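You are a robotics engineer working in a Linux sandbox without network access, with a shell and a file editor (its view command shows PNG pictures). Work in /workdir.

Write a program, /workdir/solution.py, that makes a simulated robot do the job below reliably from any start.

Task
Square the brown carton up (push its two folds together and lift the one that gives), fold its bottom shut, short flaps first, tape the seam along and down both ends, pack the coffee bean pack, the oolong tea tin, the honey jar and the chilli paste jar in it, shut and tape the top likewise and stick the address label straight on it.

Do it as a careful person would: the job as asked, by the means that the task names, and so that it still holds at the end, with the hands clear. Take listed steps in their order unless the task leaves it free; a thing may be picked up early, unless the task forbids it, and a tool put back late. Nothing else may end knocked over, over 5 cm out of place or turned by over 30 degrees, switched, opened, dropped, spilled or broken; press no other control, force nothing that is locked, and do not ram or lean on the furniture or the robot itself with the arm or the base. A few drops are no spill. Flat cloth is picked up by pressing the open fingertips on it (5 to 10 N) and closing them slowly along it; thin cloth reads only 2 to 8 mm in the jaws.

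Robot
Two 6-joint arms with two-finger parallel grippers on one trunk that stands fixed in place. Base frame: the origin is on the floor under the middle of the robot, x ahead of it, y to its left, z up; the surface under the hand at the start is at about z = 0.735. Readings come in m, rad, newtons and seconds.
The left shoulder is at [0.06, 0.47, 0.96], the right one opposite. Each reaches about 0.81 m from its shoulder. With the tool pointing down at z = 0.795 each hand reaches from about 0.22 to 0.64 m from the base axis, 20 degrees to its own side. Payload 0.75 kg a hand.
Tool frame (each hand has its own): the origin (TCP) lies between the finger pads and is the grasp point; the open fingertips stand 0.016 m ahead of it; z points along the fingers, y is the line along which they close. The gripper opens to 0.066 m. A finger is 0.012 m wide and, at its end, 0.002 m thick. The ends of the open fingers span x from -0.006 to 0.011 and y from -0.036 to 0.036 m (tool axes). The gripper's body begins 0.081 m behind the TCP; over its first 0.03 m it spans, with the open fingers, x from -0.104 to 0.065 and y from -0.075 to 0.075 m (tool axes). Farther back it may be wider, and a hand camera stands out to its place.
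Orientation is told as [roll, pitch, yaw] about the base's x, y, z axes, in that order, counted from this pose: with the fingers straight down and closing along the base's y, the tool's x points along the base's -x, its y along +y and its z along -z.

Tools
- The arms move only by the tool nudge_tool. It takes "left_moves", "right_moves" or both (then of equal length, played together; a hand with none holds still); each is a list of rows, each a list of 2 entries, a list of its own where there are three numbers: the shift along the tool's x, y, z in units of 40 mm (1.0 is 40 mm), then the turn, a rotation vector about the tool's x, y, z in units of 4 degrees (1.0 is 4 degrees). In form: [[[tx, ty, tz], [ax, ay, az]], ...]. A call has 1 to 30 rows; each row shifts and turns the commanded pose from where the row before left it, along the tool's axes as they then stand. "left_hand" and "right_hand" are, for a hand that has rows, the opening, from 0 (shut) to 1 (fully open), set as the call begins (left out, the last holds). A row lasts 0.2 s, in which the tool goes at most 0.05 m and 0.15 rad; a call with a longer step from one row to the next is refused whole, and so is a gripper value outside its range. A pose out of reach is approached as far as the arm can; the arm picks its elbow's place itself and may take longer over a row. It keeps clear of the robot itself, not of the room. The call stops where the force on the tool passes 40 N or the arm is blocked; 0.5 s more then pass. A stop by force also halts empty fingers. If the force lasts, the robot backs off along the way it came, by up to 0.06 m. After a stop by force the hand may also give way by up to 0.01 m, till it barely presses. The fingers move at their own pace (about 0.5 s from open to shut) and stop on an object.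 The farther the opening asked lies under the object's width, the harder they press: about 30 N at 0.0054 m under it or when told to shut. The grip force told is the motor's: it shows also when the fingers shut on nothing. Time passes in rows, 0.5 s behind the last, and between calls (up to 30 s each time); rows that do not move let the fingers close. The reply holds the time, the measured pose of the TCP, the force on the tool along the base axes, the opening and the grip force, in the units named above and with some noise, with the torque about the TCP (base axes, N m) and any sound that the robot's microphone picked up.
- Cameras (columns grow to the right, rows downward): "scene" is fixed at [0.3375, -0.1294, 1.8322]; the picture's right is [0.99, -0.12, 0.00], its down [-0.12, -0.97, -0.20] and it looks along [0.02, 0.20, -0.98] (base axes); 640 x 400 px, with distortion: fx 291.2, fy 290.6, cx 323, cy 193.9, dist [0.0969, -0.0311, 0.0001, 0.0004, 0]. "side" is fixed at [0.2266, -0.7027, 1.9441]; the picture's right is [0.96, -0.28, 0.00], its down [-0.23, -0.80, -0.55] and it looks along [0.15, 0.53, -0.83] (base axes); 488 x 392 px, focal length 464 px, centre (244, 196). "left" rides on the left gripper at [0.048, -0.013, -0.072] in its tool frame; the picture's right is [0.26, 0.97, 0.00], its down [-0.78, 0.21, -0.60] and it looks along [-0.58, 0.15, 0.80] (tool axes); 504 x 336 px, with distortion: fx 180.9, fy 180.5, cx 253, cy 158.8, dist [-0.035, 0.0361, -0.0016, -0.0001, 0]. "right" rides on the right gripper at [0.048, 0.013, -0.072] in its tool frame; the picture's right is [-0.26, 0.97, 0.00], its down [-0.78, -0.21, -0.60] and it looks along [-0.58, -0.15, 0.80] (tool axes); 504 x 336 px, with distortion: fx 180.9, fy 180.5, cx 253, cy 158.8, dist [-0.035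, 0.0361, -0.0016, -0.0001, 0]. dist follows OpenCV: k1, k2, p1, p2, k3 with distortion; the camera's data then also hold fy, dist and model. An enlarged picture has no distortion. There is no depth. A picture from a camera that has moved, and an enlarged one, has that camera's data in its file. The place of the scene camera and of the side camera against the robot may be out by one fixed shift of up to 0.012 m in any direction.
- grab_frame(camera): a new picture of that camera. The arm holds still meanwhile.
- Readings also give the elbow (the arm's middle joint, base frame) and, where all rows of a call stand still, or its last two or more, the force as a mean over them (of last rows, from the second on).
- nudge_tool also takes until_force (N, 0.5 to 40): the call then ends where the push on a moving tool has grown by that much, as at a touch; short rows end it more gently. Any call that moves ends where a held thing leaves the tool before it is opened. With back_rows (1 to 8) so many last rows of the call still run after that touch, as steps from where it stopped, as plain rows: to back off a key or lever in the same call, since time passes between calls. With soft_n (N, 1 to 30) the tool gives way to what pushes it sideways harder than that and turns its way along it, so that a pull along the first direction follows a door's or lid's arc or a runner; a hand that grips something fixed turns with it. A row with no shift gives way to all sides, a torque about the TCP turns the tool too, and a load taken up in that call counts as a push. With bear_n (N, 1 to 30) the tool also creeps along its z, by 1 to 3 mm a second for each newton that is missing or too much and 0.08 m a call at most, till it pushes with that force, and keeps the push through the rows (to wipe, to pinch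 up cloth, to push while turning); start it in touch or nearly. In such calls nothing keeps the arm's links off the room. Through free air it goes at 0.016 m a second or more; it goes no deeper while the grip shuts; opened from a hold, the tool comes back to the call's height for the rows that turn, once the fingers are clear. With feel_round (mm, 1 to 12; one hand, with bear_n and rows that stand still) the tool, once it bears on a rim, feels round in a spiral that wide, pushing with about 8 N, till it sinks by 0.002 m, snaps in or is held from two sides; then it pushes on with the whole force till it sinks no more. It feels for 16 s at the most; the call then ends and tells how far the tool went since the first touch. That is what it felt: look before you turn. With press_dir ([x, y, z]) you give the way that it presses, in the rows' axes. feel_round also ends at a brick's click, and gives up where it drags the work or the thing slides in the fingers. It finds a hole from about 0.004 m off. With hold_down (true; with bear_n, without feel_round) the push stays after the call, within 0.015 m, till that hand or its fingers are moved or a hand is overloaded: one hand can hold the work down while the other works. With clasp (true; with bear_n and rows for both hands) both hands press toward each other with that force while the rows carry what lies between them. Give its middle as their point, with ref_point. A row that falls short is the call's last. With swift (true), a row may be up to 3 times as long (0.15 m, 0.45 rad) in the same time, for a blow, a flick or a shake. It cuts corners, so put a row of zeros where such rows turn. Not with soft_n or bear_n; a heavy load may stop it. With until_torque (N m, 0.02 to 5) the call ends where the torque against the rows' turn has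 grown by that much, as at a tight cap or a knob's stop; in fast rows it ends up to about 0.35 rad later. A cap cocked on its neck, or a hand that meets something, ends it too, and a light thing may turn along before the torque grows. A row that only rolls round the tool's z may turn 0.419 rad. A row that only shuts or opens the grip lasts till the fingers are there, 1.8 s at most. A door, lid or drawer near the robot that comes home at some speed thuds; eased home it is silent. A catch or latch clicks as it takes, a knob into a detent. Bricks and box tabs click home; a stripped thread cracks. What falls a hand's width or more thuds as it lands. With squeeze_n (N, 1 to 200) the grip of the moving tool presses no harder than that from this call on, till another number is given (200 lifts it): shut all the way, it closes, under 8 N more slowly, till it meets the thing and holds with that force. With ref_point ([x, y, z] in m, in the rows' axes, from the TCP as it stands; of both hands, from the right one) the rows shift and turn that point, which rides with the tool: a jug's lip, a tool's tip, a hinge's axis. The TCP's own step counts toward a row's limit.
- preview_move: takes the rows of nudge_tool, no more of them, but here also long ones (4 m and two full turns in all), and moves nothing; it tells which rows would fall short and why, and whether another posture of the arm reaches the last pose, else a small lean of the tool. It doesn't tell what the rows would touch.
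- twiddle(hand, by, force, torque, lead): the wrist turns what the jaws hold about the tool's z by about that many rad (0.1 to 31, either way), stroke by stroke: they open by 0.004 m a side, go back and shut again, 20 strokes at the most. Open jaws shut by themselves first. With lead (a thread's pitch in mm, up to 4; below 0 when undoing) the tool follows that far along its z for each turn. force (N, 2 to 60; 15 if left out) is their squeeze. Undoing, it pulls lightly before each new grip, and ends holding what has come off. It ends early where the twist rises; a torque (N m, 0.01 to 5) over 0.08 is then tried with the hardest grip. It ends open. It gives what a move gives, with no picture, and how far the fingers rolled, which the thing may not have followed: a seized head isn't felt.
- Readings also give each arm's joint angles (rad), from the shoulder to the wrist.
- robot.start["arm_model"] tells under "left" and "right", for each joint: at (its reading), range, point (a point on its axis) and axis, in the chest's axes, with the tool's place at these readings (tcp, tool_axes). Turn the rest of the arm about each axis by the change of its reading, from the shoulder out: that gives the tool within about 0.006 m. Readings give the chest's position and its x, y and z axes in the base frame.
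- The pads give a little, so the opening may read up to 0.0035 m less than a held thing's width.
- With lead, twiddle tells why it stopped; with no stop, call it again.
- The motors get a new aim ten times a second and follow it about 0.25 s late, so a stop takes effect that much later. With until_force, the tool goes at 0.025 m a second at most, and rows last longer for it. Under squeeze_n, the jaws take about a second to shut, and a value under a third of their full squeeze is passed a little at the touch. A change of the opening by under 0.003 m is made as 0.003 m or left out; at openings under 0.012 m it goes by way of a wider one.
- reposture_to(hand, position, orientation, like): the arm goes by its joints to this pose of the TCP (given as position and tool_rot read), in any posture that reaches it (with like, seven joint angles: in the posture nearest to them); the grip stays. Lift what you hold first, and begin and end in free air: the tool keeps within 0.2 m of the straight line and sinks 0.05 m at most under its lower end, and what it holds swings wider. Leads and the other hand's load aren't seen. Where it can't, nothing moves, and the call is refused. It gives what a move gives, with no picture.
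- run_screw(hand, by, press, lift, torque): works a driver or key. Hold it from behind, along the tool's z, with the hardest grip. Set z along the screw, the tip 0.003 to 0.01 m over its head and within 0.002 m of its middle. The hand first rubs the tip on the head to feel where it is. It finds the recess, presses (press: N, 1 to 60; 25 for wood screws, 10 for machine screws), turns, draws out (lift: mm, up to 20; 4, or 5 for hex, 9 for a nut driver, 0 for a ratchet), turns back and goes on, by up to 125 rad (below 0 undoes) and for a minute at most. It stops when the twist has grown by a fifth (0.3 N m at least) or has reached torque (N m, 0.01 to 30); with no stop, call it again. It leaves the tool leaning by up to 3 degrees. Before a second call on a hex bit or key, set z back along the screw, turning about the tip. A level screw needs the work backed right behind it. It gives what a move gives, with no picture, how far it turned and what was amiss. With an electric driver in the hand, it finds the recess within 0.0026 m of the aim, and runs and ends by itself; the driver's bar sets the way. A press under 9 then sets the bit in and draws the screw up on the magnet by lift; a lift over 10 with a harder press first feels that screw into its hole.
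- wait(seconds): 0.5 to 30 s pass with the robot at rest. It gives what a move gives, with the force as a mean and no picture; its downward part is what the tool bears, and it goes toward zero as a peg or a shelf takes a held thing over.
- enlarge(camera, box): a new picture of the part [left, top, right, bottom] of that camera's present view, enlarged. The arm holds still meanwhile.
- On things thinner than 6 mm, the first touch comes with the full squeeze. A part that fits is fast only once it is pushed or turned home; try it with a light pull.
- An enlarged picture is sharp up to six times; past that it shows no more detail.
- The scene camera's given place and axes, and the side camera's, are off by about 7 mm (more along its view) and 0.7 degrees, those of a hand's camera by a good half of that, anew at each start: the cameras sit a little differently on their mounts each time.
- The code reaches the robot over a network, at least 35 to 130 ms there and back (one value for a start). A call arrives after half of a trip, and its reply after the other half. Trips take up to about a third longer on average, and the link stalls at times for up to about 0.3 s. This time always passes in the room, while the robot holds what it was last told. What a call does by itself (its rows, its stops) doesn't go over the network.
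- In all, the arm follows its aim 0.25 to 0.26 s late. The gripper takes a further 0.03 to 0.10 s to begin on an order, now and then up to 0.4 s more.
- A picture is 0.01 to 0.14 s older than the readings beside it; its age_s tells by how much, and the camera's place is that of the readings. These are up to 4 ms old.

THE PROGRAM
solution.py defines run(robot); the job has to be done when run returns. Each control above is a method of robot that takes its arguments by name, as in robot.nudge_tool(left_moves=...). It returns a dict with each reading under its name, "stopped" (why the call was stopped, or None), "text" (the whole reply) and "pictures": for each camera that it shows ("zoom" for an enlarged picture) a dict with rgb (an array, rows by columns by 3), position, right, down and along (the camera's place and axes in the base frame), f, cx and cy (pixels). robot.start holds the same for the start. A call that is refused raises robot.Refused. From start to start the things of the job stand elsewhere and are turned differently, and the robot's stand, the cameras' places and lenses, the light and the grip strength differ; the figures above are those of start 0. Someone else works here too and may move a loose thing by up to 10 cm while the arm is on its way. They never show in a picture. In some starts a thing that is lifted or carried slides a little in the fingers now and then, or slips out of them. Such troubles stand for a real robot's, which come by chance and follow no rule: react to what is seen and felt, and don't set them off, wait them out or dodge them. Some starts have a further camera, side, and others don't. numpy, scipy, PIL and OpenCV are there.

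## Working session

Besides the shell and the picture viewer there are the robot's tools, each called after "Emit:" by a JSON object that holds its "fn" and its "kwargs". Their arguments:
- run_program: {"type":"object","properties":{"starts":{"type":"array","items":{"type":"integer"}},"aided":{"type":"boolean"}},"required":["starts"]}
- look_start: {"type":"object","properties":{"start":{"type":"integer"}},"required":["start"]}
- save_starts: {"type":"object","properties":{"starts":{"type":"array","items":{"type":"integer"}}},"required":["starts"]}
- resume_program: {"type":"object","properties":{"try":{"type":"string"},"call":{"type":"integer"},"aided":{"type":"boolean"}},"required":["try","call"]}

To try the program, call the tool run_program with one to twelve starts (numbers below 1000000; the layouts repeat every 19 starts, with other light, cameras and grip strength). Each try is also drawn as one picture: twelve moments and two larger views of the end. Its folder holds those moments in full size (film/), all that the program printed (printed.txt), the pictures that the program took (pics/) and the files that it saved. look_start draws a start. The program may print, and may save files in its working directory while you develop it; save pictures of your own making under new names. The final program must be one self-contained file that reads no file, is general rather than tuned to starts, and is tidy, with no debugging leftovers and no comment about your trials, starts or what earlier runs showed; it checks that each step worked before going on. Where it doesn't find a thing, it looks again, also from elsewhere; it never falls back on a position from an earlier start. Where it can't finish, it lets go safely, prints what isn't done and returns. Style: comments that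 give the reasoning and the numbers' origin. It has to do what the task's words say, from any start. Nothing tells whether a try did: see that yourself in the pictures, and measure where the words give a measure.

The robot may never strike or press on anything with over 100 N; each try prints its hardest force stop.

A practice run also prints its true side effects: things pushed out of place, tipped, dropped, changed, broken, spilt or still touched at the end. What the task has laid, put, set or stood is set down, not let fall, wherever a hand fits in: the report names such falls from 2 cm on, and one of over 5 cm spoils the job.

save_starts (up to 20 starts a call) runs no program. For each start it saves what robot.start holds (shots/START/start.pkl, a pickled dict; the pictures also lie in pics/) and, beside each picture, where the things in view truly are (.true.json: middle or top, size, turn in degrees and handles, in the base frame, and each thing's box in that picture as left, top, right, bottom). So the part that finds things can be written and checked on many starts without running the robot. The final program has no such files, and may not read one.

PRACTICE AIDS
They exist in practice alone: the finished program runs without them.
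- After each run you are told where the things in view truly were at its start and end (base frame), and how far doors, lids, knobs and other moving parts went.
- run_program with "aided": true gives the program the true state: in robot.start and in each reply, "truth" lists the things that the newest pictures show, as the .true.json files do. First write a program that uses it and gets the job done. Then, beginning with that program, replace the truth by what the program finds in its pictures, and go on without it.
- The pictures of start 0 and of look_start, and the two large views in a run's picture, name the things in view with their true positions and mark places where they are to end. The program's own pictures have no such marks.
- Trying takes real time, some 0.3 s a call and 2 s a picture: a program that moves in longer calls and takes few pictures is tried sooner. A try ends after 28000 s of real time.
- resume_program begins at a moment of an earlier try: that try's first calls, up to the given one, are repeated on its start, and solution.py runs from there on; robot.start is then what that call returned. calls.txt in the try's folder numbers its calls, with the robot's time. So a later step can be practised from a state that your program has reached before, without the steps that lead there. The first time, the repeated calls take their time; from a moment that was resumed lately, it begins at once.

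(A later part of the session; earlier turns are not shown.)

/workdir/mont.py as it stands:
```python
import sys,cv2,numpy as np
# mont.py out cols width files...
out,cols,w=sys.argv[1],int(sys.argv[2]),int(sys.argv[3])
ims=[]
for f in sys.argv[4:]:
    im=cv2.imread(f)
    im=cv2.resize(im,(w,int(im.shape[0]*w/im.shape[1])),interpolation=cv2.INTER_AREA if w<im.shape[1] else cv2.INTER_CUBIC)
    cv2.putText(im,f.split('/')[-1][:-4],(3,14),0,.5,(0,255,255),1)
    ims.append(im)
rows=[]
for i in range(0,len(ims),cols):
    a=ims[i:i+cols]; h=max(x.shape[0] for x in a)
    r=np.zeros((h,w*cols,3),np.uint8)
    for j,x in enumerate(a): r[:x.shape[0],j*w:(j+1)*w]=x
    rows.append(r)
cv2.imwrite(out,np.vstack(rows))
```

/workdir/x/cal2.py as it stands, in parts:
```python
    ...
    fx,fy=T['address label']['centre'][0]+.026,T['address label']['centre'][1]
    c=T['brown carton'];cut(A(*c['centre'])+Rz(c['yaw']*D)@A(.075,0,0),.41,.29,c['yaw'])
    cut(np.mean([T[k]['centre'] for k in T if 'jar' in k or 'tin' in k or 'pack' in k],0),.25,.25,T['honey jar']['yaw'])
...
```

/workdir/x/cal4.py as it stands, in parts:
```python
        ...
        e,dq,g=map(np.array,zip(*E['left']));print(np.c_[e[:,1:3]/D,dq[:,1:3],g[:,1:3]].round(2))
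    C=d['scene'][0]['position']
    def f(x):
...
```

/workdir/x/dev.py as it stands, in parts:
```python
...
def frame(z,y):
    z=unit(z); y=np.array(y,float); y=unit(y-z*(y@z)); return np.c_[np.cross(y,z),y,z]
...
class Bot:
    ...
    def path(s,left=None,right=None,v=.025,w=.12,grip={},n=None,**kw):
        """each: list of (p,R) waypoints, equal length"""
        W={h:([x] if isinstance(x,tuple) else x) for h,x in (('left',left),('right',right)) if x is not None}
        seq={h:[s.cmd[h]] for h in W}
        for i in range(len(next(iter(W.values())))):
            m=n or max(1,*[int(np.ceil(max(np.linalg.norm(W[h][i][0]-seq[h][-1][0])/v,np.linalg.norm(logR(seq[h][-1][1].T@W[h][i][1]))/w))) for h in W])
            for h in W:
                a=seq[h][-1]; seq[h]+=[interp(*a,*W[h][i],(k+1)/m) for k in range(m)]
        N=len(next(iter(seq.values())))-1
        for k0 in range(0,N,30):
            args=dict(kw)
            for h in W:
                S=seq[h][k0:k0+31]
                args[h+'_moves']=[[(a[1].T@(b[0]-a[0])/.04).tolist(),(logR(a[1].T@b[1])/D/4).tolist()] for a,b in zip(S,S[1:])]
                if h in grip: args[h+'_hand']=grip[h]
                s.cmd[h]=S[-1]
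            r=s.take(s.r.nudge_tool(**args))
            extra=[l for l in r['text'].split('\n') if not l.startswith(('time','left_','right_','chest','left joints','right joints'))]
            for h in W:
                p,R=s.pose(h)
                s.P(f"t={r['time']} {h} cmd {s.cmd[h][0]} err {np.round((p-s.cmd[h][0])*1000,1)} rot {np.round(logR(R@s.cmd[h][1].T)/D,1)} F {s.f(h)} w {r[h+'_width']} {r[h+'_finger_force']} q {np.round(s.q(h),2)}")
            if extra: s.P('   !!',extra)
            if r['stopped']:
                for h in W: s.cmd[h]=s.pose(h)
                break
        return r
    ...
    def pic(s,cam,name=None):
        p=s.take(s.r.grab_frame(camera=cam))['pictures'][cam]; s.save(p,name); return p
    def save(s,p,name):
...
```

```bash
cd /workdir; mkdir -p src; cat > src/a_math.py <<'E'
import cv2
import numpy as np
from scipy.optimize import least_squares
from scipy.spatial.transform import Rotation

# ------------------------------------------------------------------ geometry
# A pose is a pair (position, rotation matrix); the matrix's columns are the frame's axes in the base frame.

X, Y, Z = np.eye(3)
DEG = np.pi / 180
TABLE = 0.735                       # height of the table top, as the task gives it
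DOWN = np.diag([-1.0, 1.0, -1.0])   # the tool's axes at roll = pitch = yaw = 0


class Trouble(Exception):
    """A step cannot go on; the text says why."""


def vec(*values):
    return np.array(values, float)


def norm(v):
    return float(np.linalg.norm(v))


def unit(v):
    return np.asarray(v, float) / norm(v)


def rot_x(a):
    c, s = np.cos(a), np.sin(a)
    return np.array([[1, 0, 0], [0, c, -s], [0, s, c]])


def rot_y(a):
    c, s = np.cos(a), np.sin(a)
    return np.array([[c, 0, s], [0, 1, 0], [-s, 0, c]])


def rot_z(a):
    c, s = np.cos(a), np.sin(a)
    return np.array([[c, -s, 0], [s, c, 0], [0, 0, 1]])


def rot(v):
    """Rotation matrix of a rotation vector."""
    return cv2.Rodrigues(np.asarray(v, float))[0]


def rotvec(m):
    return Rotation.from_matrix(m).as_rotvec()


def wrap(a, period=2 * np.pi):
    return (a + period / 2) % period - period / 2


def heading(v):
    return float(np.arctan2(v[1], v[0]))


def axes_zy(z, y):
    """Tool axes with the fingers along z and closing as nearly along y as that allows."""
    z = unit(z)
    y = unit(y - z * (y @ z))
    return np.c_[np.cross(y, z), y, z]


def axes_zx(z, x):
    """Tool axes with the fingers along z and the camera's side as nearly toward x as that allows."""
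    return axes_zy(z, np.cross(z, x))


def compose(a, b):
    return a[0] + a[1] @ b[0], a[1] @ b[1]


def invert(a):
    return -a[1].T @ a[0], a[1].T


def between(a, b, t):
    return a[0] + (b[0] - a[0]) * t, a[1] @ rot(rotvec(a[1].T @ b[1]) * t)


def shifted(pose, d):
    return pose[0] + d, pose[1]


# ---------------------------------------------------------------- kinematics
# Link lengths, shoulder places and joint ranges are those of robot.start["arm_model"]. Its third joint is fixed and
# left out, and the left arm's yaw and roll joints count the other way round.

HANDS = ("left", "right")
SIGN = {"left": -1, "right": 1}
SHOULDER = {"left": vec(0.06, 0.47, 0.96), "right": vec(0.06, -0.47, 0.96)}
UPPER_ARM, UPPER_ARM_CRANK = np.hypot(0.3, 0.06), np.arctan2(0.06, 0.3)
FOREARM, WRIST_TO_TCP = 0.3, 0.2
JOINT_LOW = vec(-3.054, -1.815, 0.035, -3.054, -1.832, -3.054)
JOINT_HIGH = vec(3.054, 1.221, 3.106, 3.054, 2.199, 3.054)
FLANGE = np.array([[0, 0, 1.0], [0, 1, 0], [-1, 0, 0]])
TIP = 0.016                         # the fingertips stand this far ahead of the TCP


def links(hand, q):
    """Elbow, wrist centre and tool pose at the joint angles q."""
    s = SIGN[hand]
    base = rot_z(s * q[0])
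    elbow = SHOULDER[hand] + base @ vec(np.sin(q[1] + UPPER_ARM_CRANK), 0, np.cos(q[1] + UPPER_ARM_CRANK)) * UPPER_ARM
    fore = base @ rot_y(q[1] + q[2] - np.pi / 2)
    wrist = elbow + fore[:, 0] * FOREARM
    tool = fore @ rot_x(s * q[3]) @ rot_y(q[4]) @ rot_x(s * q[5]) @ FLANGE
    return elbow, wrist, (wrist + tool[:, 2] * WRIST_TO_TCP, tool)


def forward(hand, q):
    return links(hand, q)[2]


def postures(hand, pose):
    """The two elbow-up sets of joint angles that give the pose (wrist bent either way); none if out of reach."""
    s = SIGN[hand]
    w = pose[0] - pose[1][:, 2] * WRIST_TO_TCP - SHOULDER[hand]
    d = norm(w)
    if not 0.05 < d < UPPER_ARM + FOREARM - 1e-4:
        return []
    yaw = heading(w)
    lift = np.arctan2(np.hypot(w[0], w[1]), w[2]) - np.arccos((UPPER_ARM**2 + d * d - FOREARM**2) / (2 * UPPER_ARM * d))
    bend = np.pi - np.arccos((UPPER_ARM**2 + FOREARM**2 - d * d) / (2 * UPPER_ARM * FOREARM))
    m = (rot_z(yaw) @ rot_y(lift + bend - np.pi / 2)).T @ pose[1] @ FLANGE.T
    return [vec(s * yaw, lift - UPPER_ARM_CRANK, bend + UPPER_ARM_CRANK, s * np.arctan2(k * m[1, 0], -k * m[2, 0]),
                k * np.arccos(np.clip(m[0, 0], -1, 1)), s * np.arctan2(k * m[0, 1], k * m[0, 2])) for k in (1, -1)]


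def slack(q):
    """How far (rad) a posture is from the joints' ends, the stretched elbow and the straight (singular) wrist."""
    return float(min((q - JOINT_LOW).min(), (JOINT_HIGH - q).min(), q[2] - 0.36, abs(q[4]) - 0.1))
E
cat > src/b_rig.py <<'E'


# -------------------------------------------------------------------- motion

# The soft joints come to rest short of their command: by their friction, against the way they last moved, and the
# shoulder also by its sag. Both are added to the command beforehand (rad, from command minus reading in free moves).
FRICTION = vec(0.25, 1.0, 0.5, 0.3, 0.3, 0.3) * DEG
SAG = vec(0, 0.8, 0, 0, 0, 0) * DEG
MAX_OPENING = 0.066


class Arm:
    """What is known of one arm. True joint angles are the readings plus `offset`."""

    def __init__(self, hand, reading):
        self.hand = hand
        self.offset = np.zeros(6)
        self.mount = np.zeros(6)        # shift and turn of the hand camera on its mount, in tool axes
        self.way = np.zeros(6)          # -1..1 for each joint: the side of its friction that it leans on
        self.trim = np.zeros(6)         # further lead that a load has been found to need
        self.goal = reading.copy()      # the joint readings that are aimed at
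        self.command = forward(hand, reading)   # copy of the robot's commanded pose, from which its rows count

    def lead(self):
        return FRICTION * self.way - SAG + self.trim

    def solve(self, pose, near):
        """Joint readings for a true pose, in the posture nearest to `near`; None if there is none."""
        found = [q - self.offset for q in postures(self.hand, pose)]
        return min(found, key=lambda q: np.abs(q - near).sum()) if found else None

    def track(self, poses, start):
        """Joint readings along closely spaced poses; None where the arm cannot follow them without a jump."""
        out = []
        for pose in poses:
            q = self.solve(pose, start)
            if q is None or slack(q) < 0.04 or np.abs(q - start).max() > 0.7:
                return None
            out.append(q)
            start = q
        return out


class Rig:
    """Moves both arms in true coordinates and keeps the newest readings."""

    def __init__(self, robot):
        self.robot = robot
        self.reading = robot.start
        self.arms = {hand: Arm(hand, self.joints(hand)) for hand in HANDS}

    def joints(self, hand):
        return np.delete(vec(*self.reading[hand + "_joint angles"]), 2)

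    def pose(self, hand):
        """Where the tool truly is."""
        return forward(hand, self.joints(hand) + self.arms[hand].offset)

    def goal(self, hand):
        """Where the tool was last sent."""
        return forward(hand, self.arms[hand].goal + self.arms[hand].offset)

    def width(self, hand):
        return self.reading[hand + "_width"]

    def force(self, hand):
        return vec(*self.reading[hand + "_ft_force"])

    def send(self, commands, opening=None, **options):
        """Plays commanded poses as rows, 30 to a call. Returns False if the robot stopped or fell short."""
        count = len(next(iter(commands.values())))
        for first in range(0, count, 30):
            call = dict(options)
            for hand, poses in commands.items():
                arm, rows = self.arms[hand], []
                for pose in poses[first:first + 30]:
                    shift, turn = compose(invert(arm.command), pose)
                    rows.append([(shift / 0.04).tolist(), (rotvec(turn) / (4 * DEG)).tolist()])
                    arm.command = pose
                call[hand + "_moves"] = rows
                if opening and hand in opening:
                    call[hand + "_hand"] = float(np.clip(opening[hand] / MAX_OPENING, 0, 1))
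            self.reading = self.robot.nudge_tool(**call)
            log_move(self, commands)  # DEV
            if self.reading["stopped"] or "out of reach" in self.reading["text"]:
                for hand in commands:
                    self.arms[hand].goal = self.joints(hand)
                    self.arms[hand].command = forward(hand, self.joints(hand) + self.arms[hand].lead())
                return False
        return True

    def follow(self, tracks, opening=None, **options):
        """Plays tracks of joint readings, with each joint led by its friction in the way that it is going."""
        commands = {}
        for hand, track in tracks.items():
            arm, poses = self.arms[hand], []
            for q in track:
                arm.way = np.clip(arm.way + (q - arm.goal) / (0.25 * DEG), np.maximum(arm.way - 1, -1),
                                  np.minimum(arm.way + 1, 1))
                arm.goal = q
                poses.append(forward(hand, q + arm.lead()))
            commands[hand] = poses
        return self.send(commands, opening, **options)

    def sample(self, routes, step, turn, starts=None):
        """Cuts routes (lists of poses, equally long for both hands) into steps that the hands take together."""
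        out = {hand: [starts[hand] if starts else self.goal(hand)] for hand in routes}
        for i in range(len(next(iter(routes.values())))):
            legs = {hand: (out[hand][-1], route[i]) for hand, route in routes.items()}
            n = int(np.ceil(max(max(norm(b[0] - a[0]) / step, norm(rotvec(a[1].T @ b[1])) / turn, 0.5)
                                for a, b in legs.values())))
            for hand, (a, b) in legs.items():
                out[hand] += [between(a, b, (k + 1) / n) for k in range(n)]
        return {hand: poses[1:] for hand, poses in out.items()}

    def move(self, routes, step=0.025, turn=0.11, opening=None, **options):
        """Takes one or both tools in straight lines through the given poses; step and turn are per 0.2 s row."""
        routes = {hand: route if isinstance(route, list) else [route] for hand, route in routes.items()}
        tracks = {}
        for hand, poses in self.sample(routes, step, turn).items():
            tracks[hand] = self.arms[hand].track(poses, self.arms[hand].goal)
            if tracks[hand] is None:
                raise Trouble(f"the {hand} arm cannot reach along the way it needs")
        return self.follow(tracks, opening, **options)

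    def settle(self, *hands, within=0.0015, rounds=3):
        """In free air: works off what is left between goal and reading."""
        for _ in range(rounds):
            commands = {}
            for hand in hands:
                arm = self.arms[hand]
                (p, r), (gp, gr) = self.pose(hand), self.goal(hand)
                if norm(p - gp) < within and norm(rotvec(r.T @ gr)) < 0.8 * DEG:
                    continue
                miss = np.clip(arm.goal - self.joints(hand), -1.5 * DEG, 1.5 * DEG)
                arm.trim += miss
                commands[hand] = [forward(hand, arm.goal + arm.lead())]
            if not commands or not self.send(commands):
                return

    def grip(self, opening, rows=3, **options):
        """Sets the openings (m) while the arms stand still."""
        return self.send({hand: [self.arms[hand].command] * rows for hand in opening}, opening, **options)

    def swing(self, hand, q):
        """Goes by the joints to the joint readings q; for large turns and changes of posture in free air."""
        arm = self.arms[hand]
        arm.way = np.clip(arm.way + (q - arm.goal) / (0.25 * DEG), -1, 1)
        arm.goal, arm.trim = q, np.zeros(6)
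        arm.command = forward(hand, q + arm.lead())
        self.reading = self.robot.reposture_to(
            hand=hand, position=arm.command[0].tolist(), like=np.insert(q, 2, 0.0).tolist(),
            orientation=Rotation.from_matrix(arm.command[1] @ DOWN).as_euler("xyz").tolist())
        log_move(self, [hand])  # DEV
E
cat > x/devtools.py <<'E'
# appended after the sources in dev builds
import pickle,json,os,time,sys
np.set_printoptions(precision=4,suppress=True,linewidth=190)
_LOG=None
def P(*a):
    global _LOG
    if _LOG is None: _LOG=open('log.txt','a')
    print(*a,file=_LOG,flush=True)
def log_move(rig,hands):
    r=rig.reading
    for h in hands:
        (p,R),(gp,gR)=rig.pose(h),rig.goal(h)
        P(f"#{rig.robot.n} t={r['time']} {h[0]} {np.round(gp,3)} e{np.round((p-gp)*1000).astype(int)} r{np.round(rotvec(R@gR.T)/DEG,1)} F{rig.force(h)} w{r[h+'_width']} {r[h+'_finger_force']} q{np.round(rig.joints(h),2)}")
    extra=[l for l in r['text'].split('\n') if not l.startswith(('time','left_','right_','chest','left joints','right joints'))]
    if extra: P('   !!',extra)
class Counted:
    def __init__(s,robot,n=0): s._r=robot; s.n=n; s.start=robot.start; s.Refused=robot.Refused; s.truth={}; s._t(robot.start)
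    def _t(s,r):
        if r.get('truth'): s.truth={t['name'].replace('brown carton ',''):t for t in r['truth']}
    def __getattr__(s,k):
        f=getattr(s._r,k)
        def g(**kw):
            s.n+=1; r=f(**kw); s._t(r); return r
        return g
def ck(rig,name,**extra):
    rb=rig.robot; rig.robot=None
    pickle.dump((rig,rb.n,extra),open(f'ck_{name}.pkl','wb')); rig.robot=rb; P('CK',name,rb.n)
def resume(robot,run,name):
    rig,n,extra=pickle.load(open(f'/workdir/runs/{run}/ck_{name}.pkl','rb'))
    rig.robot=Counted(robot,n); return rig,extra
_shot=[0]
def snap(rig,P0=None,half=.2,cam='scene',name='',show=True):
    if not hasattr(rig,'cam0'): rig.cam0={k:{a:(b if a!='rgb' else b.shape) for a,b in v.items()} for k,v in rig.robot.start['pictures'].items()}
    if cam in HANDS: z=rig.robot.grab_frame(camera=cam)['pictures'][cam]
    else:
        p=rig.cam0[cam]; d=P0-p['position']; H,W=p['rgb'][:2]
        u,v=p['cx']+p['f']*(d@p['right'])/(d@p['along']),p['cy']+p['f']*(d@p['down'])/(d@p['along']); r=half*p['f']/(d@p['along']); rw=r*W/H
        z=rig.robot.enlarge(camera=cam,box=[int(max(0,u-rw)),int(max(0,v-r)),int(min(W,u+rw)),int(min(H,v+r))])['pictures']['zoom']
    f=f's{_shot[0]:02d}_{name}'; _shot[0]+=1
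    cv2.imwrite(f+'.png',z['rgb'][:,:,::-1]); json.dump({k:(v.tolist() if hasattr(v,'tolist') else v) for k,v in z.items() if k!='rgb'},open(f+'.json','w'))
    if show: angles(rig,f)
    return z
def angles(rig,tag=''):
    T=rig.robot.truth
    P('   ANG',tag,' '.join(f"{''.join(w[0] for w in n.split())}={t['now']:.0f}" for n,t in sorted(T.items()) if 'now' in t),[(t['centre'],t['yaw'],t['tilt']) for n,t in T.items() if n in('brown carton','red tape gun')])
def devrig(robot,start):
    rig=Rig(Counted(robot)); x=pickle.load(open(f'/workdir/x/off{start}.pkl','rb'))
    rig.arms['left'].offset,rig.arms['left'].mount,rig.arms['right'].offset,rig.arms['right'].mount=x[6:12],x[12:18],x[18:24],x[24:30]
    rig.scene_error=x[:6]
    return rig
E
cat > build.py <<'E'
#!/usr/bin/env python3
"""build.py            -> final solution.py (no DEV lines)
   build.py exp.py     -> x/full.py (sources+devtools) and solution.py = experiment importing it"""
import sys,glob,re
src=''.join(open(f).read() for f in sorted(glob.glob('/workdir/src/*.py')))
open('/workdir/x/full.py','w').write(src+'\n'+open('/workdir/x/devtools.py').read())
if len(sys.argv)>1:
    if sys.argv[1]!='-': open('/workdir/solution.py','w').write("import sys; sys.path.insert(0,'/workdir/x')\nfrom full import *\n"+open(sys.argv[1]).read())
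else:
    open('/workdir/solution.py','w').write(''.join(l for l in src.splitlines(True) if not l.rstrip().endswith('# DEV')))
E
chmod +x build.py
cat > L <<'E'
#!/bin/bash
# L [cols] [width] : show log of the newest run and montage its snaps to v/m.png
d=${D:-$(ls -d /workdir/runs/* | tail -1)}; echo $d; grep -E "${G:-.}" $d/log.txt | tail -${N:-60} | cut -c1-${C:-210}; tail -4 $d/printed.txt | cut -c1-300
ls $d/s[0-9]*.png >/dev/null 2>&1 && python3 /workdir/mont.py /workdir/v/m.png ${1:-3} ${2:-480} $d/s[0-9]*.png
E
chmod +x L
cat > e1.py <<'E'
def tipp(p,R): return p-R[:,2]*TIP,R
def run(robot):
    rig=devrig(robot,16); T=rig.robot.truth; c=T['brown carton']
    e1=rot_z(c['yaw']*DEG)@X; e2=np.cross(Z,e1); O=vec(*c['centre'][:2],TABLE)-e1*.11
    M=O+e1*.18+Z*.05
    def RR(t): return axes_zx(-Z*np.cos(t*DEG)-e1*np.sin(t*DEG),-e2)
    def RL(t): return axes_zx(-Z*np.cos(t*DEG)+e1*np.sin(t*DEG),-e2)
    r0=O+e1*.385;l0=O-e1*.008
    rig.move({'left':tipp(l0+Z*.12,RL(18)),'right':tipp(r0+Z*.12,RR(22))},opening={'left':0,'right':0})
    rig.move({'left':tipp(l0+Z*.02,RL(18)),'right':tipp(r0+Z*.02,RR(22))});rig.settle('left','right')
    rig.move({'left':tipp(l0+Z*.000,RL(18)),'right':tipp(r0+Z*.001,RR(22))},step=.005)
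    snap(rig,M,name='down');snap(rig,M,cam='side')
    ck(rig,'down',O=O,e1=e1)
    rig.move({'right':tipp(O+e1*.36+Z*.001,RR(22))},step=.004);snap(rig,M,name='push')
    for a0,a1 in ((4,12),(15,30),(35,60)):
        rig.move({'right':[tipp(O+e1*(.22+.15*np.cos(a*DEG)-.012*np.cos(a*DEG)**2)+Z*(.15*np.sin(a*DEG)-.008),RR(22+a*.3)) for a in np.linspace(a0,a1,4)],'left':[tipp(l0,RL(18+a*.4)) for a in np.linspace(a0,a1,4)]},step=.006)
        snap(rig,M,name=f'a{a1}')
    ck(rig,'a60',O=O,e1=e1)
    rig.move({'right':shifted(rig.goal('right'),e1*.06+Z*.03)});rig.robot.wait(seconds=2);snap(rig,M,name='free');snap(rig,M,cam='side')
E
./build.py e1.py
```

```text
(no output)
```

Emit:
{"fn": "run_program", "kwargs": {"starts": [16], "aided": true}}

```text
start 16: the program ran to its end; ended at 22 s after 20 calls; force stops 2, the hardest at 51 N; side effects: none; picture: runs/007_start16/film.png
truly, at the start (base frame, m): brown carton middle [0.42, 0.117, 0.737], turned -93.0 degrees; coffee bean pack middle [0.439, 0.409, 0.779], turned 16.0 degrees; brown carton inside top [0.375, 0.12, 0.813], turned -93.0 degrees; oolong tea tin middle [0.526, 0.434, 0.776], turned 16.0 degrees; honey jar middle [0.464, 0.322, 0.771], turned 16.0 degrees; chilli paste jar middle [0.551, 0.347, 0.765], turned 16.0 degrees; address label middle [0.444, -0.356, 0.81], turned -90.0 degrees; brown carton back bottom flap middle [0.323, -0.027, 0.746], turned to 0.0 degrees (shut 90.0, open 0.0); brown carton left bottom flap middle [0.337, 0.157, 0.743], turned to 0.0 degrees (shut 90.0, open 0.0); brown carton back wall middle [0.412, -0.032, 0.746], turned to 178.0 degrees (shut 90.0, open 0.0); brown carton left wall middle [0.422, 0.153, 0.743], turned to 2.0 degrees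 (shut 90.0, open 0.0); brown carton front bottom flap middle [0.331, 0.122, 0.737], turned to 0.0 degrees (shut 90.0, open 0.0); flat produce tray middle [0.495, 0.378, 0.742], turned 16.0 degrees; brown carton left top flap middle [0.506, 0.148, 0.743], turned to 0.0 degrees (shut 90.0, open 0.0); brown carton back top flap middle [0.5, -0.037, 0.746], turned to 0.0 degrees (shut 90.0, open 0.0); brown carton front top flap middle [0.508, 0.113, 0.737], turned to 0.0 degrees (shut 90.0, open 0.0)
truly, at the end (base frame, m): brown carton middle [0.435, 0.123, 0.737], turned -96.0 degrees; coffee bean pack middle [0.441, 0.409, 0.779], turned 17.0 degrees; brown carton inside top [0.391, 0.128, 0.813], turned -96.0 degrees; oolong tea tin middle [0.527, 0.434, 0.776], turned 17.0 degrees; honey jar middle [0.471, 0.32, 0.771], turned 18.0 degrees; chilli paste jar middle [0.553, 0.348, 0.765], turned 17.0 degrees; address label middle [0.444, -0.356, 0.81], turned -90.0 degrees; red tape gun middle [0.446, -0.208, 0.764], turned 0.0 degrees; brown carton left wall middle [0.439, 0.158, 0.743], turned to 2.0 degrees (shut 90.0, open 0.0); brown carton left top flap middle [0.523, 0.148, 0.743], turned to 0.2 degrees (shut 90.0, open 0.0); brown carton left bottom flap middle [0.355, 0.167, 0.744], turned to -0.9 degrees (shut 90.0, open 0.0); flat produce tray middle [0.497, 0.378, 0.742], turned 17.0 degrees; brown carton front top flap middle [0.523, 0.113, 0.737], turned to 0.2 degrees (shut 90.0, open 0.0); brown carton front bottom flap middle [0.347, 0.132, 0.737], turned to 0.7 degrees (shut 90.0, open 0.0); brown carton right wall middle [0.415, -0.061, 0.739], turned to 2.0 degrees (shut 90.0, open 0.0); label feeder middle [0.47, -0.356, 0.772], turned -90.0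 degrees
truly, parts that move: brown carton back bottom flap turns from 90 (shut) to 0 (open) degrees: 0 at the start, 0 to 0 on the way, 0 at the end; brown carton left bottom flap turns from 90 (shut) to 0 (open) degrees: 0 at the start, -0.9 to 0 on the way, -0.9 at the end; brown carton back wall turns from 90 (shut) to 0 (open) degrees: 178 at the start, 178 to 178 on the way, 178 at the end; brown carton left wall turns from 90 (shut) to 0 (open) degrees: 2 at the start, 2 to 2 on the way, 2 at the end; brown carton front bottom flap turns from 90 (shut) to 0 (open) degrees: 0 at the start, 0 to 0.7 on the way, 0.7 at the end; brown carton left top flap turns from 90 (shut) to 0 (open) degrees: 0 at the start, 0 to 0.2 on the way, 0.2 at the end; brown carton back top flap turns from 90 (shut) to 0 (open) degrees: 0 at the start, 0 to 0 on the way, 0 at the end; brown carton front top flap turns from 90 (shut) to 0 (open) degrees: 0 at the start, 0 to 0.2 on the way, 0.2 at the end
```

```bash
cd /workdir; ./L 4 380
```

```text
/workdir/runs/007_start16
#1 t=2.8 l [0.426 0.24  0.87 ] e[0 1 3] r[-0.3 -0.4 -0. ] F[-4.1  1.9  0.8] w0.0 24.7 q[0.45 0.32 1.82 0.33 0.87 0.13]
#1 t=2.8 r [ 0.405 -0.164  0.87 ] e[0 1 6] r[ 0.6 -0.2 -0.2] F[0.8 0.2 1.7] w0.0 25.6 q[0.6  0.35 1.79 0.39 0.81 0.35]
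#2 t=4.5 l [0.426 0.24  0.77 ] e[1 1 2] r[-0.2 -0.2  0.4] F[1.5 0.1 1.9] w0.0 24.7 q[ 0.45  0.54  1.87  0.44  0.63 -0.02]
#2 t=4.5 r [ 0.405 -0.164  0.77 ] e[0 1 6] r[ 0.9 -0.1 -0.3] F[0.9 0.7 2. ] w0.0 26.0 q[0.6  0.56 1.85 0.56 0.58 0.13]
#3 t=5.3 l [0.426 0.24  0.77 ] e[ 0  1 -1] r[-0.1 -0.   0.2] F[0.1 1.1 1. ] w0.0 24.6 q[ 0.45  0.55  1.87  0.44  0.62 -0.03]
#3 t=5.3 r [ 0.405 -0.164  0.77 ] e[-1 -1 -1] r[ 0.2 -0.  -0. ] F[-0.5  0.   2.1] w0.0 25.9 q[0.6  0.57 1.85 0.56 0.57 0.13]
#4 t=6.1 l [0.426 0.24  0.77 ] e[ 0  0 -1] r[-0.1 -0.   0.1] F[-1.3  0.4  0.5] w0.0 24.6 q[ 0.45  0.55  1.87  0.44  0.62 -0.03]
#5 t=7.0 r [ 0.405 -0.164  0.77 ] e[-1 -2 -2] r[-0.2  0.   0. ] F[-2.2 -1.3  1.1] w0.0 25.7 q[0.6  0.58 1.85 0.55 0.57 0.14]
#6 t=8.6 l [0.426 0.24  0.75 ] e[-2  0  4] r[0.1 0.5 0.3] F[-6.4  2.6  8.6] w0.0 24.6 q[ 0.46  0.58  1.87  0.46  0.6  -0.05]
#6 t=8.6 r [ 0.405 -0.164  0.751] e[-1 -1  0] r[-0.4  0.3 -0.2] F[-2.  -3.1  1.8] w0.0 25.7 q[0.6  0.62 1.84 0.57 0.55 0.11]
   ANG s00_down btf=0 bw=178 fbf=0 ftf=0 lbf=0 ltf=0 lw=2 [([0.42, 0.117, 0.737], -93.0, 0), ([0.446, -0.208, 0.764], 0.0, 0)]
   ANG s01_ btf=0 bw=178 fbf=0 ftf=0 lbf=0 ltf=0 lw=2 [([0.42, 0.117, 0.737], -93.0, 0), ([0.446, -0.208, 0.764], 0.0, 0)]
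CK down 8
#9 t=11.0 r [ 0.407 -0.139  0.751] e[-1  1  0] r[-0.3 -0.1  0.5] F[-3.4 -5.3  1.7] w0.0 25.4 q[0.65 0.65 1.77 0.53 0.56 0.19]
   ANG s02_push bbf=0 btf=0 bw=178 fbf=0 ftf=0 lbf=0 ltf=0 lw=2 [([0.42, 0.123, 0.737], -93.0, 0), ([0.446, -0.208, 0.764], 0.0, 0)]
#11 t=13.2 r [ 0.407 -0.135  0.773] e[ 0 -7 -6] r[-0.9  1.   0.1] F[ 3.3 -5.2 -3.8] w0.0 26.1 q[0.62 0.61 1.79 0.62 0.59 0.11]
#11 t=13.2 l [0.427 0.241 0.75 ] e[ 5 -4 11] r[-0.  -0.4  1.1] F[-7.2  3.6 26.8] w0.0 24.2 q[ 0.42  0.58  1.88  0.61  0.6  -0.19]
   ANG s03_a12 bbf=0 btf=0 bw=178 fbf=0 ftf=0 lbf=0 ltf=0 lw=2 [([0.424, 0.119, 0.748], -94.0, 1), ([0.446, -0.208, 0.764], 0.0, 0)]
#13 t=15.3 r [ 0.407 -0.122  0.816] e[  2 -19 -29] r[-4.2  1.   0.3] F[-1.6 -2.9  0.5] w0.0 26.0 q[0.61 0.57 1.8  0.65 0.61 0.08]
#13 t=15.3 l [0.427 0.243 0.749] e[ 7 -4 20] r[ 3.5 -1.2  1.1] F[-2.9  0.3  4.3] w0.0 25.1 q[ 0.39  0.56  1.9   0.71  0.61 -0.31]
   !! ['stops so far: 1, the hardest at 44 N', 'stopped in row 7 (left hand): the force on the tool passed its limit at 44 N (the readings are from after the stop); the commanded pose is now the measured one']
   ANG s04_a30 bbf=0 btf=0 bw=178 fbf=0 ftf=0 lbf=0 ltf=0 lw=2 [([0.427, 0.12, 0.759], -94.0, 3), ([0.446, -0.208, 0.764], 0.0, 0)]
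#15 t=17.6 r [ 0.41  -0.075  0.869] e[ -1 -58 -72] r[-11.1   1.4  -0.2] F[0.8 0.1 1.2] w0.0 25.5 q[0.61 0.55 1.8  0.7  0.62 0.05]
#15 t=17.6 l [0.427 0.246 0.747] e[22  2 31] r[10.7 -4.   2.4] F[-3.7  2.   5.1] w0.0 25.2 q[ 0.33  0.56  1.91  0.86  0.62 -0.48]
   !! ['stops so far: 2, the hardest at 51 N', 'stopped in row 8 (left hand): the force on the tool passed its limit at 51 N (the readings are from after the stop); the commanded pose is now the measured one']
   ANG s05_a60 bbf=0 btf=0 bw=178 ftf=0 lbf=0 ltf=0 lw=2 [([0.437, 0.127, 0.769], -96.0, 5), ([0.446, -0.208, 0.764], 0.0, 0)]
CK a60 16
#17 t=19.0 r [ 0.406 -0.193  0.827] e[ -4  -7 -13] r[-1.2  1.5 -0.3] F[ 3.3  1.9 -1.6] w0.0 25.6 q[ 0.48  0.43  1.95  0.69  0.68 -0.04]
   !! ['stops so far: 2, the hardest at 51 N']
   ANG s06_free bw=178 fbf=1 ftf=0 lbf=-1 ltf=0 lw=2 [([0.435, 0.123, 0.737], -96.0, 0), ([0.446, -0.208, 0.764], 0.0, 0)]
   ANG s07_ bw=178 fbf=1 ftf=0 lbf=-1 ltf=0 lw=2 [([0.435, 0.123, 0.737], -96.0, 0), ([0.446, -0.208, 0.764], 0.0, 0)]
```

View /workdir/v/m.png

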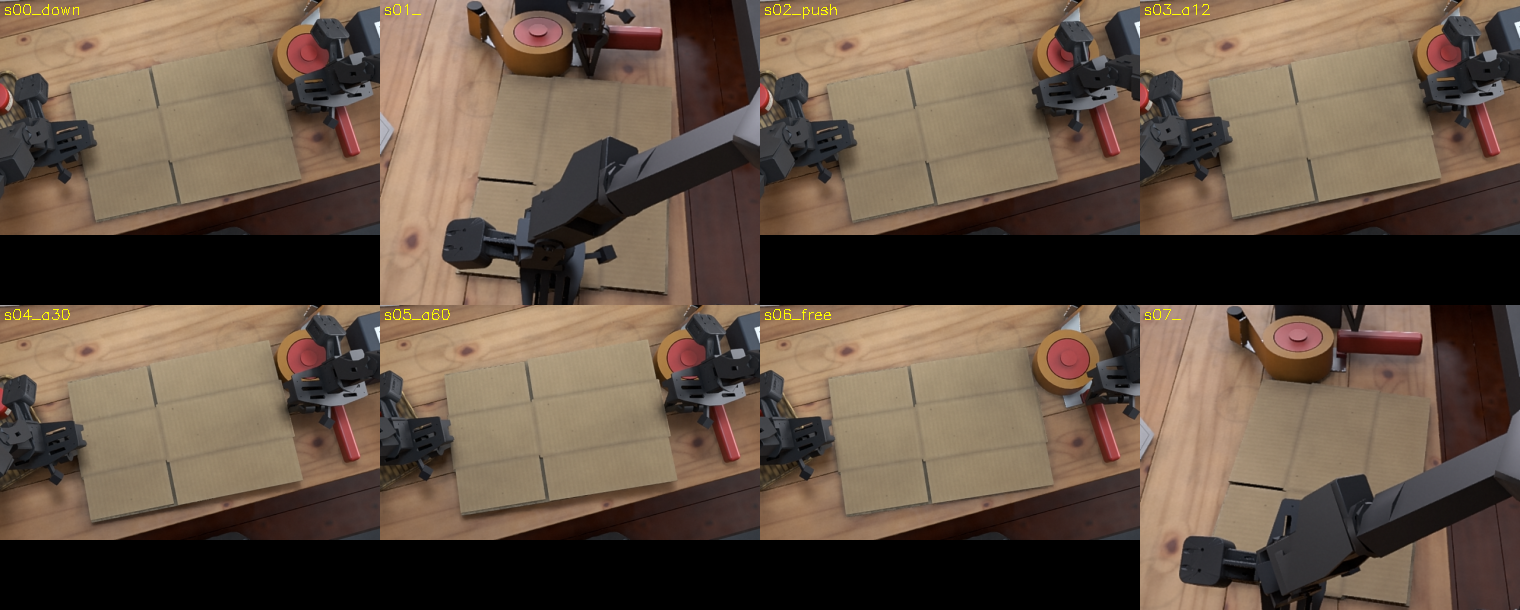

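```bash
cd /workdir; python3 - <<'E'
s=open('src/b_rig.py').read()
s=s.replace("""                for hand in commands:
                    self.arms[hand].goal = self.joints(hand)
                    self.arms[hand].command = forward(hand, self.joints(hand) + self.arms[hand].lead())
                return False""","""                for hand in commands:
                    self.arms[hand].restart(self.joints(hand))
                return False""")
s=s.replace("""    def lead(self):""","""    def restart(self, reading):
        \"\"\"After a stop the robot's commanded pose is the measured one.\"\"\"
        self.goal, self.command = reading, forward(self.hand, reading)
        self.way, self.trim = np.zeros(6), np.zeros(6)

    def lead(self):""")
open('src/b_rig.py','w').write(s)
E
cat > e1.py <<'E'
def tipp(p,R): return p-R[:,2]*TIP,R
def run(robot):
    rig=devrig(robot,7); T=rig.robot.truth; c=T['brown carton']
    e1=rot_z(c['yaw']*DEG)@X; e2=np.cross(Z,e1); O=vec(*c['centre'][:2],TABLE)-e1*.11
    M=O+e1*.18+Z*.05
    def RR(t): return axes_zx(-Z*np.cos(t*DEG)-e1*np.sin(t*DEG),-e2)
    def RL(t): return axes_zx(-Z*np.cos(t*DEG)+e1*np.sin(t*DEG),-e2)
    r0=O+e1*.385;l0=O-e1*.008
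    rig.move({'left':tipp(l0+Z*.12,RL(0)),'right':tipp(r0+Z*.12,RR(20))},opening={'left':0,'right':0})
    rig.move({'left':tipp(l0+Z*.02,RL(0)),'right':tipp(r0+Z*.02,RR(20))});rig.settle('left','right')
    rig.move({'left':tipp(l0+Z*.000,RL(0)),'right':tipp(r0+Z*.001,RR(20))},step=.005)
    ck(rig,'down',O=O,e1=e1)
    rig.move({'right':tipp(O+e1*.345+Z*.001,RR(20))},step=.004);snap(rig,M,name='push')
    for a0,a1 in ((4,8),(10,16),(18,30),(35,50)):
        rig.move({'right':[tipp(O+e1*(.22+.15*np.cos(a*DEG)-.025*np.cos(a*DEG)**2)+Z*(.15*np.sin(a*DEG)-.008),RR(20+a*.3)) for a in np.linspace(a0,a1,4)]},step=.006)
        snap(rig,M,name=f'a{a1}')
    ck(rig,'a50',O=O,e1=e1)
    rig.move({'right':shifted(rig.goal('right'),e1*.06+Z*.01)});rig.robot.wait(seconds=2);snap(rig,M,name='free')
E
./build.py e1.py
```

```text
(no output)
```

Emit:
{"fn": "run_program", "kwargs": {"starts": [7], "aided": true}}

```text
start 7: the program ran to its end; ended at 23 s after 19 calls; force stops 0; side effects: none; picture: runs/008_start7/film.png
truly, at the start (base frame, m): brown carton middle [0.361, 0.13, 0.737], turned -91.0 degrees; coffee bean pack middle [0.369, 0.528, 0.779], turned -28.0 degrees; brown carton inside top [0.316, 0.131, 0.813], turned -91.0 degrees; oolong tea tin middle [0.449, 0.486, 0.776], turned -28.0 degrees; honey jar middle [0.327, 0.449, 0.771], turned -28.0 degrees; chilli paste jar middle [0.406, 0.406, 0.765], turned -28.0 degrees; address label middle [0.394, -0.356, 0.81], turned -90.0 degrees; label feeder middle [0.42, -0.356, 0.772], turned -90.0 degrees; red tape gun middle [0.419, -0.195, 0.764], turned 4.0 degrees; flat produce tray middle [0.388, 0.467, 0.742], turned -28.0 degrees; brown carton left bottom flap middle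 [0.276, 0.166, 0.743], turned to 0.0 degrees (shut 90.0, open 0.0); brown carton left wall middle [0.361, 0.165, 0.743], turned to 2.0 degrees (shut 90.0, open 0.0); brown carton front bottom flap middle [0.272, 0.131, 0.737], turned to 0.0 degrees (shut 90.0, open 0.0)
truly, at the end (base frame, m): brown carton middle [0.362, 0.135, 0.737], turned -92.0 degrees; coffee bean pack middle [0.369, 0.528, 0.779], turned -28.0 degrees; brown carton inside top [0.318, 0.136, 0.814], turned -92.0 degrees; oolong tea tin middle [0.449, 0.486, 0.776], turned -28.0 degrees; honey jar middle [0.327, 0.449, 0.771], turned -28.0 degrees; chilli paste jar middle [0.406, 0.406, 0.765], turned -28.0 degrees; address label middle [0.394, -0.356, 0.81], turned -90.0 degrees; brown carton left wall middle [0.364, 0.17, 0.743], turned to 2.0 degrees (shut 90.0, open 0.0); brown carton left bottom flap middle [0.279, 0.173, 0.743], turned to 0.2 degrees (shut 90.0, open 0.0); brown carton left top flap middle [0.449, 0.167, 0.743], turned to 0.2 degrees (shut 90.0, open 0.0); brown carton front bottom flap middle [0.274, 0.138, 0.737], turned to 0.1 degrees (shut 90.0, open 0.0); red tape gun middle [0.419, -0.195, 0.764], turned 4.0 degrees; brown carton front top flap middle [0.451, 0.132, 0.737], turned to -0.0 degrees (shut 90.0, open 0.0); brown carton right wall middle [0.356, -0.05, 0.739], turned to 2.0 degrees (shut 90.0, open 0.0); brown carton right bottom flap middle [0.272, -0.047, 0.739], turned to 0.0 degrees (shut 90.0, open 0.0); brown carton back wall middle [0.358, -0.015, 0.746], turned to 178.0 degrees (shut 90.0, open 0.0)
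truly, parts that move: brown carton left bottom flap turns from 90 (shut) to 0 (open) degrees: 0 at the start, 0 to 0.2 on the way, 0.2 at the end; brown carton left wall turns from 90 (shut) to 0 (open) degrees: 2 at the start, 2 to 2.1 on the way, 2 at the end; brown carton front bottom flap turns from 90 (shut) to 0 (open) degrees: 0 at the start, 0 to 0.1 on the way, 0.1 at the end; brown carton right wall turns from 90 (shut) to 0 (open) degrees: 2 at the start, 2 to 2 on the way, 2 at the end; brown carton left top flap turns from 90 (shut) to 0 (open) degrees: 0 at the start, 0 to 0.2 on the way, 0.2 at the end; brown carton back wall turns from 90 (shut) to 0 (open) degrees: 178 at the start, 178 to 178 on the way, 178 at the end; brown carton back bottom flap turns from 90 (shut) to 0 (open) degrees: 0 at the start, 0 to 0.4 on the way, 0.4 at the end; brown carton front top flap turns from 90 (shut) to 0 (open) degrees: 0 at the start, 0 to 0 on the way, -0 at the end
```

```bash
cd /workdir; N=18 C=170 ./L 3 420
```

```text
/workdir/runs/008_start7
#4 t=6.8 l [0.363 0.248 0.771] e[ 0  1 -2] r[-0.1 -0.  -0.1] F[ 1.  -0.8  0.6] w0.0 20.3 q[0.63 0.46 2.   0.02 0.71 0.62]
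#5 t=7.6 l [0.363 0.248 0.771] e[-2  3 -2] r[ 0.4  0.6 -0.1] F[-1.3 -0.2  0.9] w0.0 20.3 q[0.63 0.46 2.   0.02 0.72 0.62]
#6 t=9.1 l [0.363 0.248 0.751] e[-1  2  3] r[ 0.2  0.4 -0.2] F[-0.8  0.6  0.9] w0.0 20.4 q[0.63 0.5  2.   0.02 0.68 0.61]
#6 t=9.1 r [ 0.356 -0.15   0.751] e[1 1 0] r[ 0.4 -0.3 -0.1] F[0.2 0.2 0.7] w0.0 21.4 q[0.72 0.56 1.96 0.56 0.52 0.16]
CK down 6
#7 t=11.7 r [ 0.357 -0.11   0.751] e[  8 -13   0] r[-0.6  0.  -0. ] F[ -7.1 -19.9  11.1] w0.0 20.5 q[0.76 0.62 1.84 0.46 0.57 0.31]
   ANG s00_push bbf=0 bw=178 fbf=0 ftf=0 lbf=0 ltf=0 lw=2 rw=2 [([0.365, 0.14, 0.737], -91.0, 0), ([0.419, -0.195, 0.764], 4.0, 0)]
#9 t=13.1 r [ 0.357 -0.11   0.763] e[  4 -12 -10] r[-1.1  0.6 -0.3] F[ 3.  -7.1 -2.9] w0.0 20.9 q[0.76 0.61 1.87 0.54 0.56 0.23]
   ANG s01_a8 bbf=0 bw=178 fbf=0 ftf=0 lbf=0 ltf=0 lw=2 rw=2 [([0.364, 0.141, 0.738], -92.0, 0), ([0.419, -0.195, 0.764], 4.0, 0)]
#11 t=14.6 r [ 0.357 -0.108  0.783] e[  5 -13 -11] r[-1.4  0.6 -0.1] F[  1.7 -10.   -2.6] w0.0 20.4 q[0.74 0.56 1.88 0.58 0.58 0.19]
   ANG s02_a16 bbf=0 bw=178 fbf=0 ftf=0 lbf=0 ltf=0 lw=2 rw=2 [([0.364, 0.141, 0.743], -92.0, 3), ([0.419, -0.195, 0.764], 4.0, 0)]
#13 t=16.6 r [ 0.357 -0.099  0.816] e[  8 -18 -10] r[-1.8  0.1 -0.3] F[  1.7 -16.5  -0.5] w0.0 20.9 q[0.73 0.48 1.9  0.65 0.62 0.14]
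   ANG s03_a30 bw=178 fbf=0 lbf=0 ltf=0 lw=2 rbf=-0 rtf=-0 rw=2 [([0.366, 0.144, 0.753], -91.0, 9), ([0.419, -0.195, 0.764], 4.0, 0)]
#15 t=18.9 r [ 0.357 -0.075  0.855] e[ 17 -24  -5] r[-1.7 -1.3 -0.5] F[ -2.4 -38.1   8. ] w0.0 20.7 q[0.72 0.41 1.87 0.73 0.66 0.09]
   ANG s04_a50 bbf=0 bw=178 fbf=0 lbf=0 ltf=0 lw=2 rbf=-0 rtf=-0 rw=2 [([0.371, 0.155, 0.767], -90.0, 16)]
CK a50 16
#17 t=20.1 r [ 0.356 -0.135  0.865] e[ 3 -1  0] r[ 0.3 -0.2 -0.2] F[ 3.2  2.7 -2.3] w0.0 19.9 q[ 0.65  0.3   2.01  0.83  0.69 -0.06]
   ANG s05_free bbf=0 bw=178 fbf=0 ftf=-0 lbf=0 ltf=0 lw=2 rw=2 [([0.362, 0.135, 0.737], -92.0, 0), ([0.419, -0.195, 0.764], 4.0, 0)]
```

View /workdir/v/m.png

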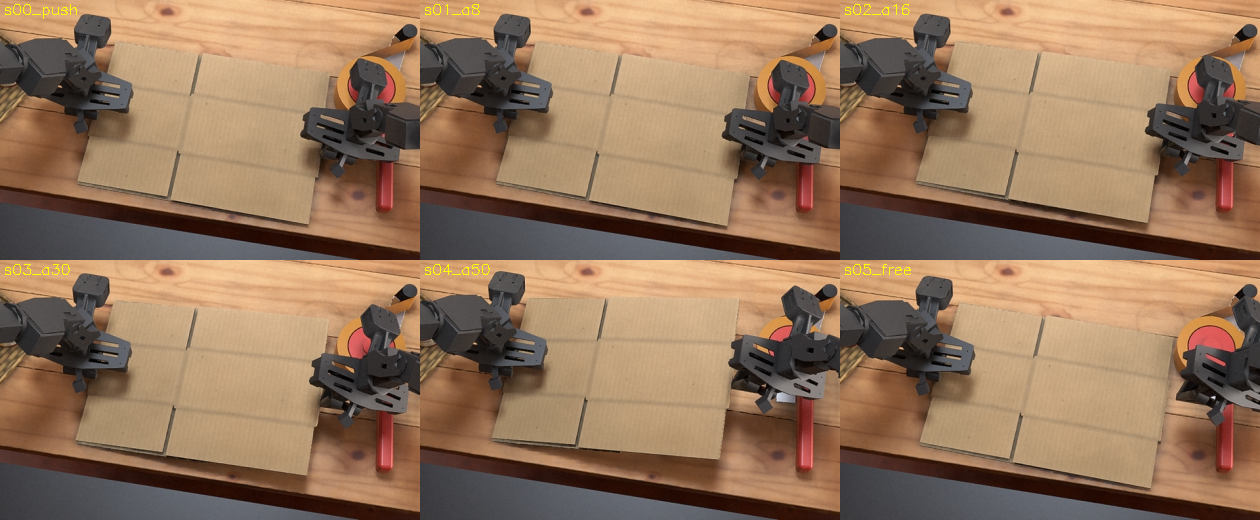

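```bash
cd /workdir; cat > e1.py <<'E'
def tipp(p,R): return p-R[:,2]*TIP,R
def run(robot):
    rig,k=resume(robot,'008_start7','down');O,e1=k['O'],k['e1']; e2=np.cross(Z,e1)
    M=O+e1*.18+Z*.05
    def RR(t): return axes_zx(-Z*np.cos(t*DEG)-e1*np.sin(t*DEG),-e2)
    def RL(t): return axes_zx(-Z*np.cos(t*DEG)+e1*np.sin(t*DEG),-e2)
    r0=O+e1*.385;l0=O-e1*.008
    rig.move({'left':tipp(l0+Z*.01,RL(35)),'right':tipp(r0+Z*.01,RR(5))},step=.005,turn=.05);rig.settle('left','right')
    rig.move({'left':tipp(l0-Z*.003,RL(35)),'right':tipp(r0+Z*.003,RR(5))},step=.005)
    snap(rig,M,name='0')
    for d,z in ((.36,.003),(.345,.003),(.335,.003),(.335,.012),(.33,.02),(.325,.03),(.32,.05)):
        rig.move({'right':tipp(O+e1*d+Z*z,RR(5))},step=.004);angles(rig);P(rig.force('left'))
    snap(rig,M,name='1');snap(rig,cam='left');snap(rig,cam='right')
E
./build.py e1.py
```

```text
(no output)
```

Emit:
{"fn": "resume_program", "kwargs": {"try": "008_start7", "call": 6, "aided": true}}

```text
start 7: the program crashed; ended at 14 s after 3 calls; force stops 0; side effects: none; picture: runs/009_start7/film.png
truly, at the start (base frame, m): brown carton middle [0.361, 0.13, 0.737], turned -91.0 degrees; coffee bean pack middle [0.369, 0.528, 0.779], turned -28.0 degrees; brown carton inside top [0.316, 0.131, 0.813], turned -91.0 degrees; oolong tea tin middle [0.449, 0.486, 0.776], turned -28.0 degrees; honey jar middle [0.327, 0.449, 0.771], turned -28.0 degrees; chilli paste jar middle [0.406, 0.406, 0.765], turned -28.0 degrees; address label middle [0.394, -0.356, 0.81], turned -90.0 degrees; label feeder middle [0.42, -0.356, 0.772], turned -90.0 degrees; red tape gun middle [0.419, -0.195, 0.764], turned 4.0 degrees; flat produce tray middle [0.388, 0.467,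 0.742], turned -28.0 degrees; brown carton left bottom flap middle [0.276, 0.166, 0.743], turned to 0.0 degrees (shut 90.0, open 0.0); brown carton left wall middle [0.361, 0.165, 0.743], turned to 2.0 degrees (shut 90.0, open 0.0); brown carton front bottom flap middle [0.272, 0.131, 0.737], turned to 0.0 degrees (shut 90.0, open 0.0)
truly, at the end (base frame, m): brown carton middle [0.361, 0.13, 0.737], turned -91.0 degrees; coffee bean pack middle [0.369, 0.528, 0.779], turned -28.0 degrees; brown carton inside top [0.316, 0.131, 0.813], turned -91.0 degrees; oolong tea tin middle [0.449, 0.486, 0.776], turned -28.0 degrees; honey jar middle [0.327, 0.449, 0.771], turned -28.0 degrees; chilli paste jar middle [0.406, 0.406, 0.765], turned -28.0 degrees; address label middle [0.394, -0.356, 0.81], turned -90.0 degrees; brown carton left wall middle [0.361, 0.165, 0.743], turned to 2.0 degrees (shut 90.0, open 0.0); brown carton right wall middle [0.357, -0.056, 0.739], turned to 2.0 degrees (shut 90.0, open 0.0); red tape gun middle [0.419, -0.195, 0.764], turned 4.0 degrees; brown carton left bottom flap middle [0.276, 0.166, 0.743], turned to 0.0 degrees (shut 90.0, open 0.0); brown carton right bottom flap middle [0.272, -0.054, 0.739], turned to -0.0 degrees (shut 90.0, open 0.0); brown carton back wall middle [0.357, -0.02, 0.746], turned to 178.0 degrees (shut 90.0, open 0.0); brown carton left top flap middle [0.446, 0.163, 0.743], turned to 0.0 degrees (shut 90.0, open 0.0); brown carton front bottom flap middle [0.272, 0.131, 0.737], turned to 0.0 degrees (shut 90.0, open 0.0); brown carton back bottom flap middle [0.268, -0.018, 0.746], turned to 0.0 degrees (shut 90.0, open 0.0)
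truly, parts that move: brown carton left bottom flap turns from 90 (shut) to 0 (open) degrees: 0 at the start, 0 to 0 on the way, 0 at the end; brown carton left wall turns from 90 (shut) to 0 (open) degrees: 2 at the start, 2 to 2 on the way, 2 at the end; brown carton front bottom flap turns from 90 (shut) to 0 (open) degrees: 0 at the start, 0 to 0 on the way, 0 at the end; brown carton right wall turns from 90 (shut) to 0 (open) degrees: 2 at the start, 2 to 2 on the way, 2 at the end; brown carton left top flap turns from 90 (shut) to 0 (open) degrees: 0 at the start, 0 to 0 on the way, 0 at the end; brown carton back wall turns from 90 (shut) to 0 (open) degrees: 178 at the start, 178 to 178 on the way, 178 at the end; brown carton back bottom flap turns from 90 (shut) to 0 (open) degrees: 0 at the start, 0 to 0 on the way, 0 at the end; brown carton front top flap turns from 90 (shut) to 0 (open) degrees: 0 at the start, 0 to 0 on the way, 0 at the end
Traceback (most recent call last):
  File "solution.py", line 12, in run
    snap(rig,M,name='0')
    ~~~~^^^^^^^^^^^^^^^^
  File "/workdir/x/full.py", line 333, in snap
    p=rig.cam0[cam]; d=P0-p['position']; H,W=p['rgb'][:2]
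      ~~~~~~~~^^^^^
KeyError: 'scene'
```

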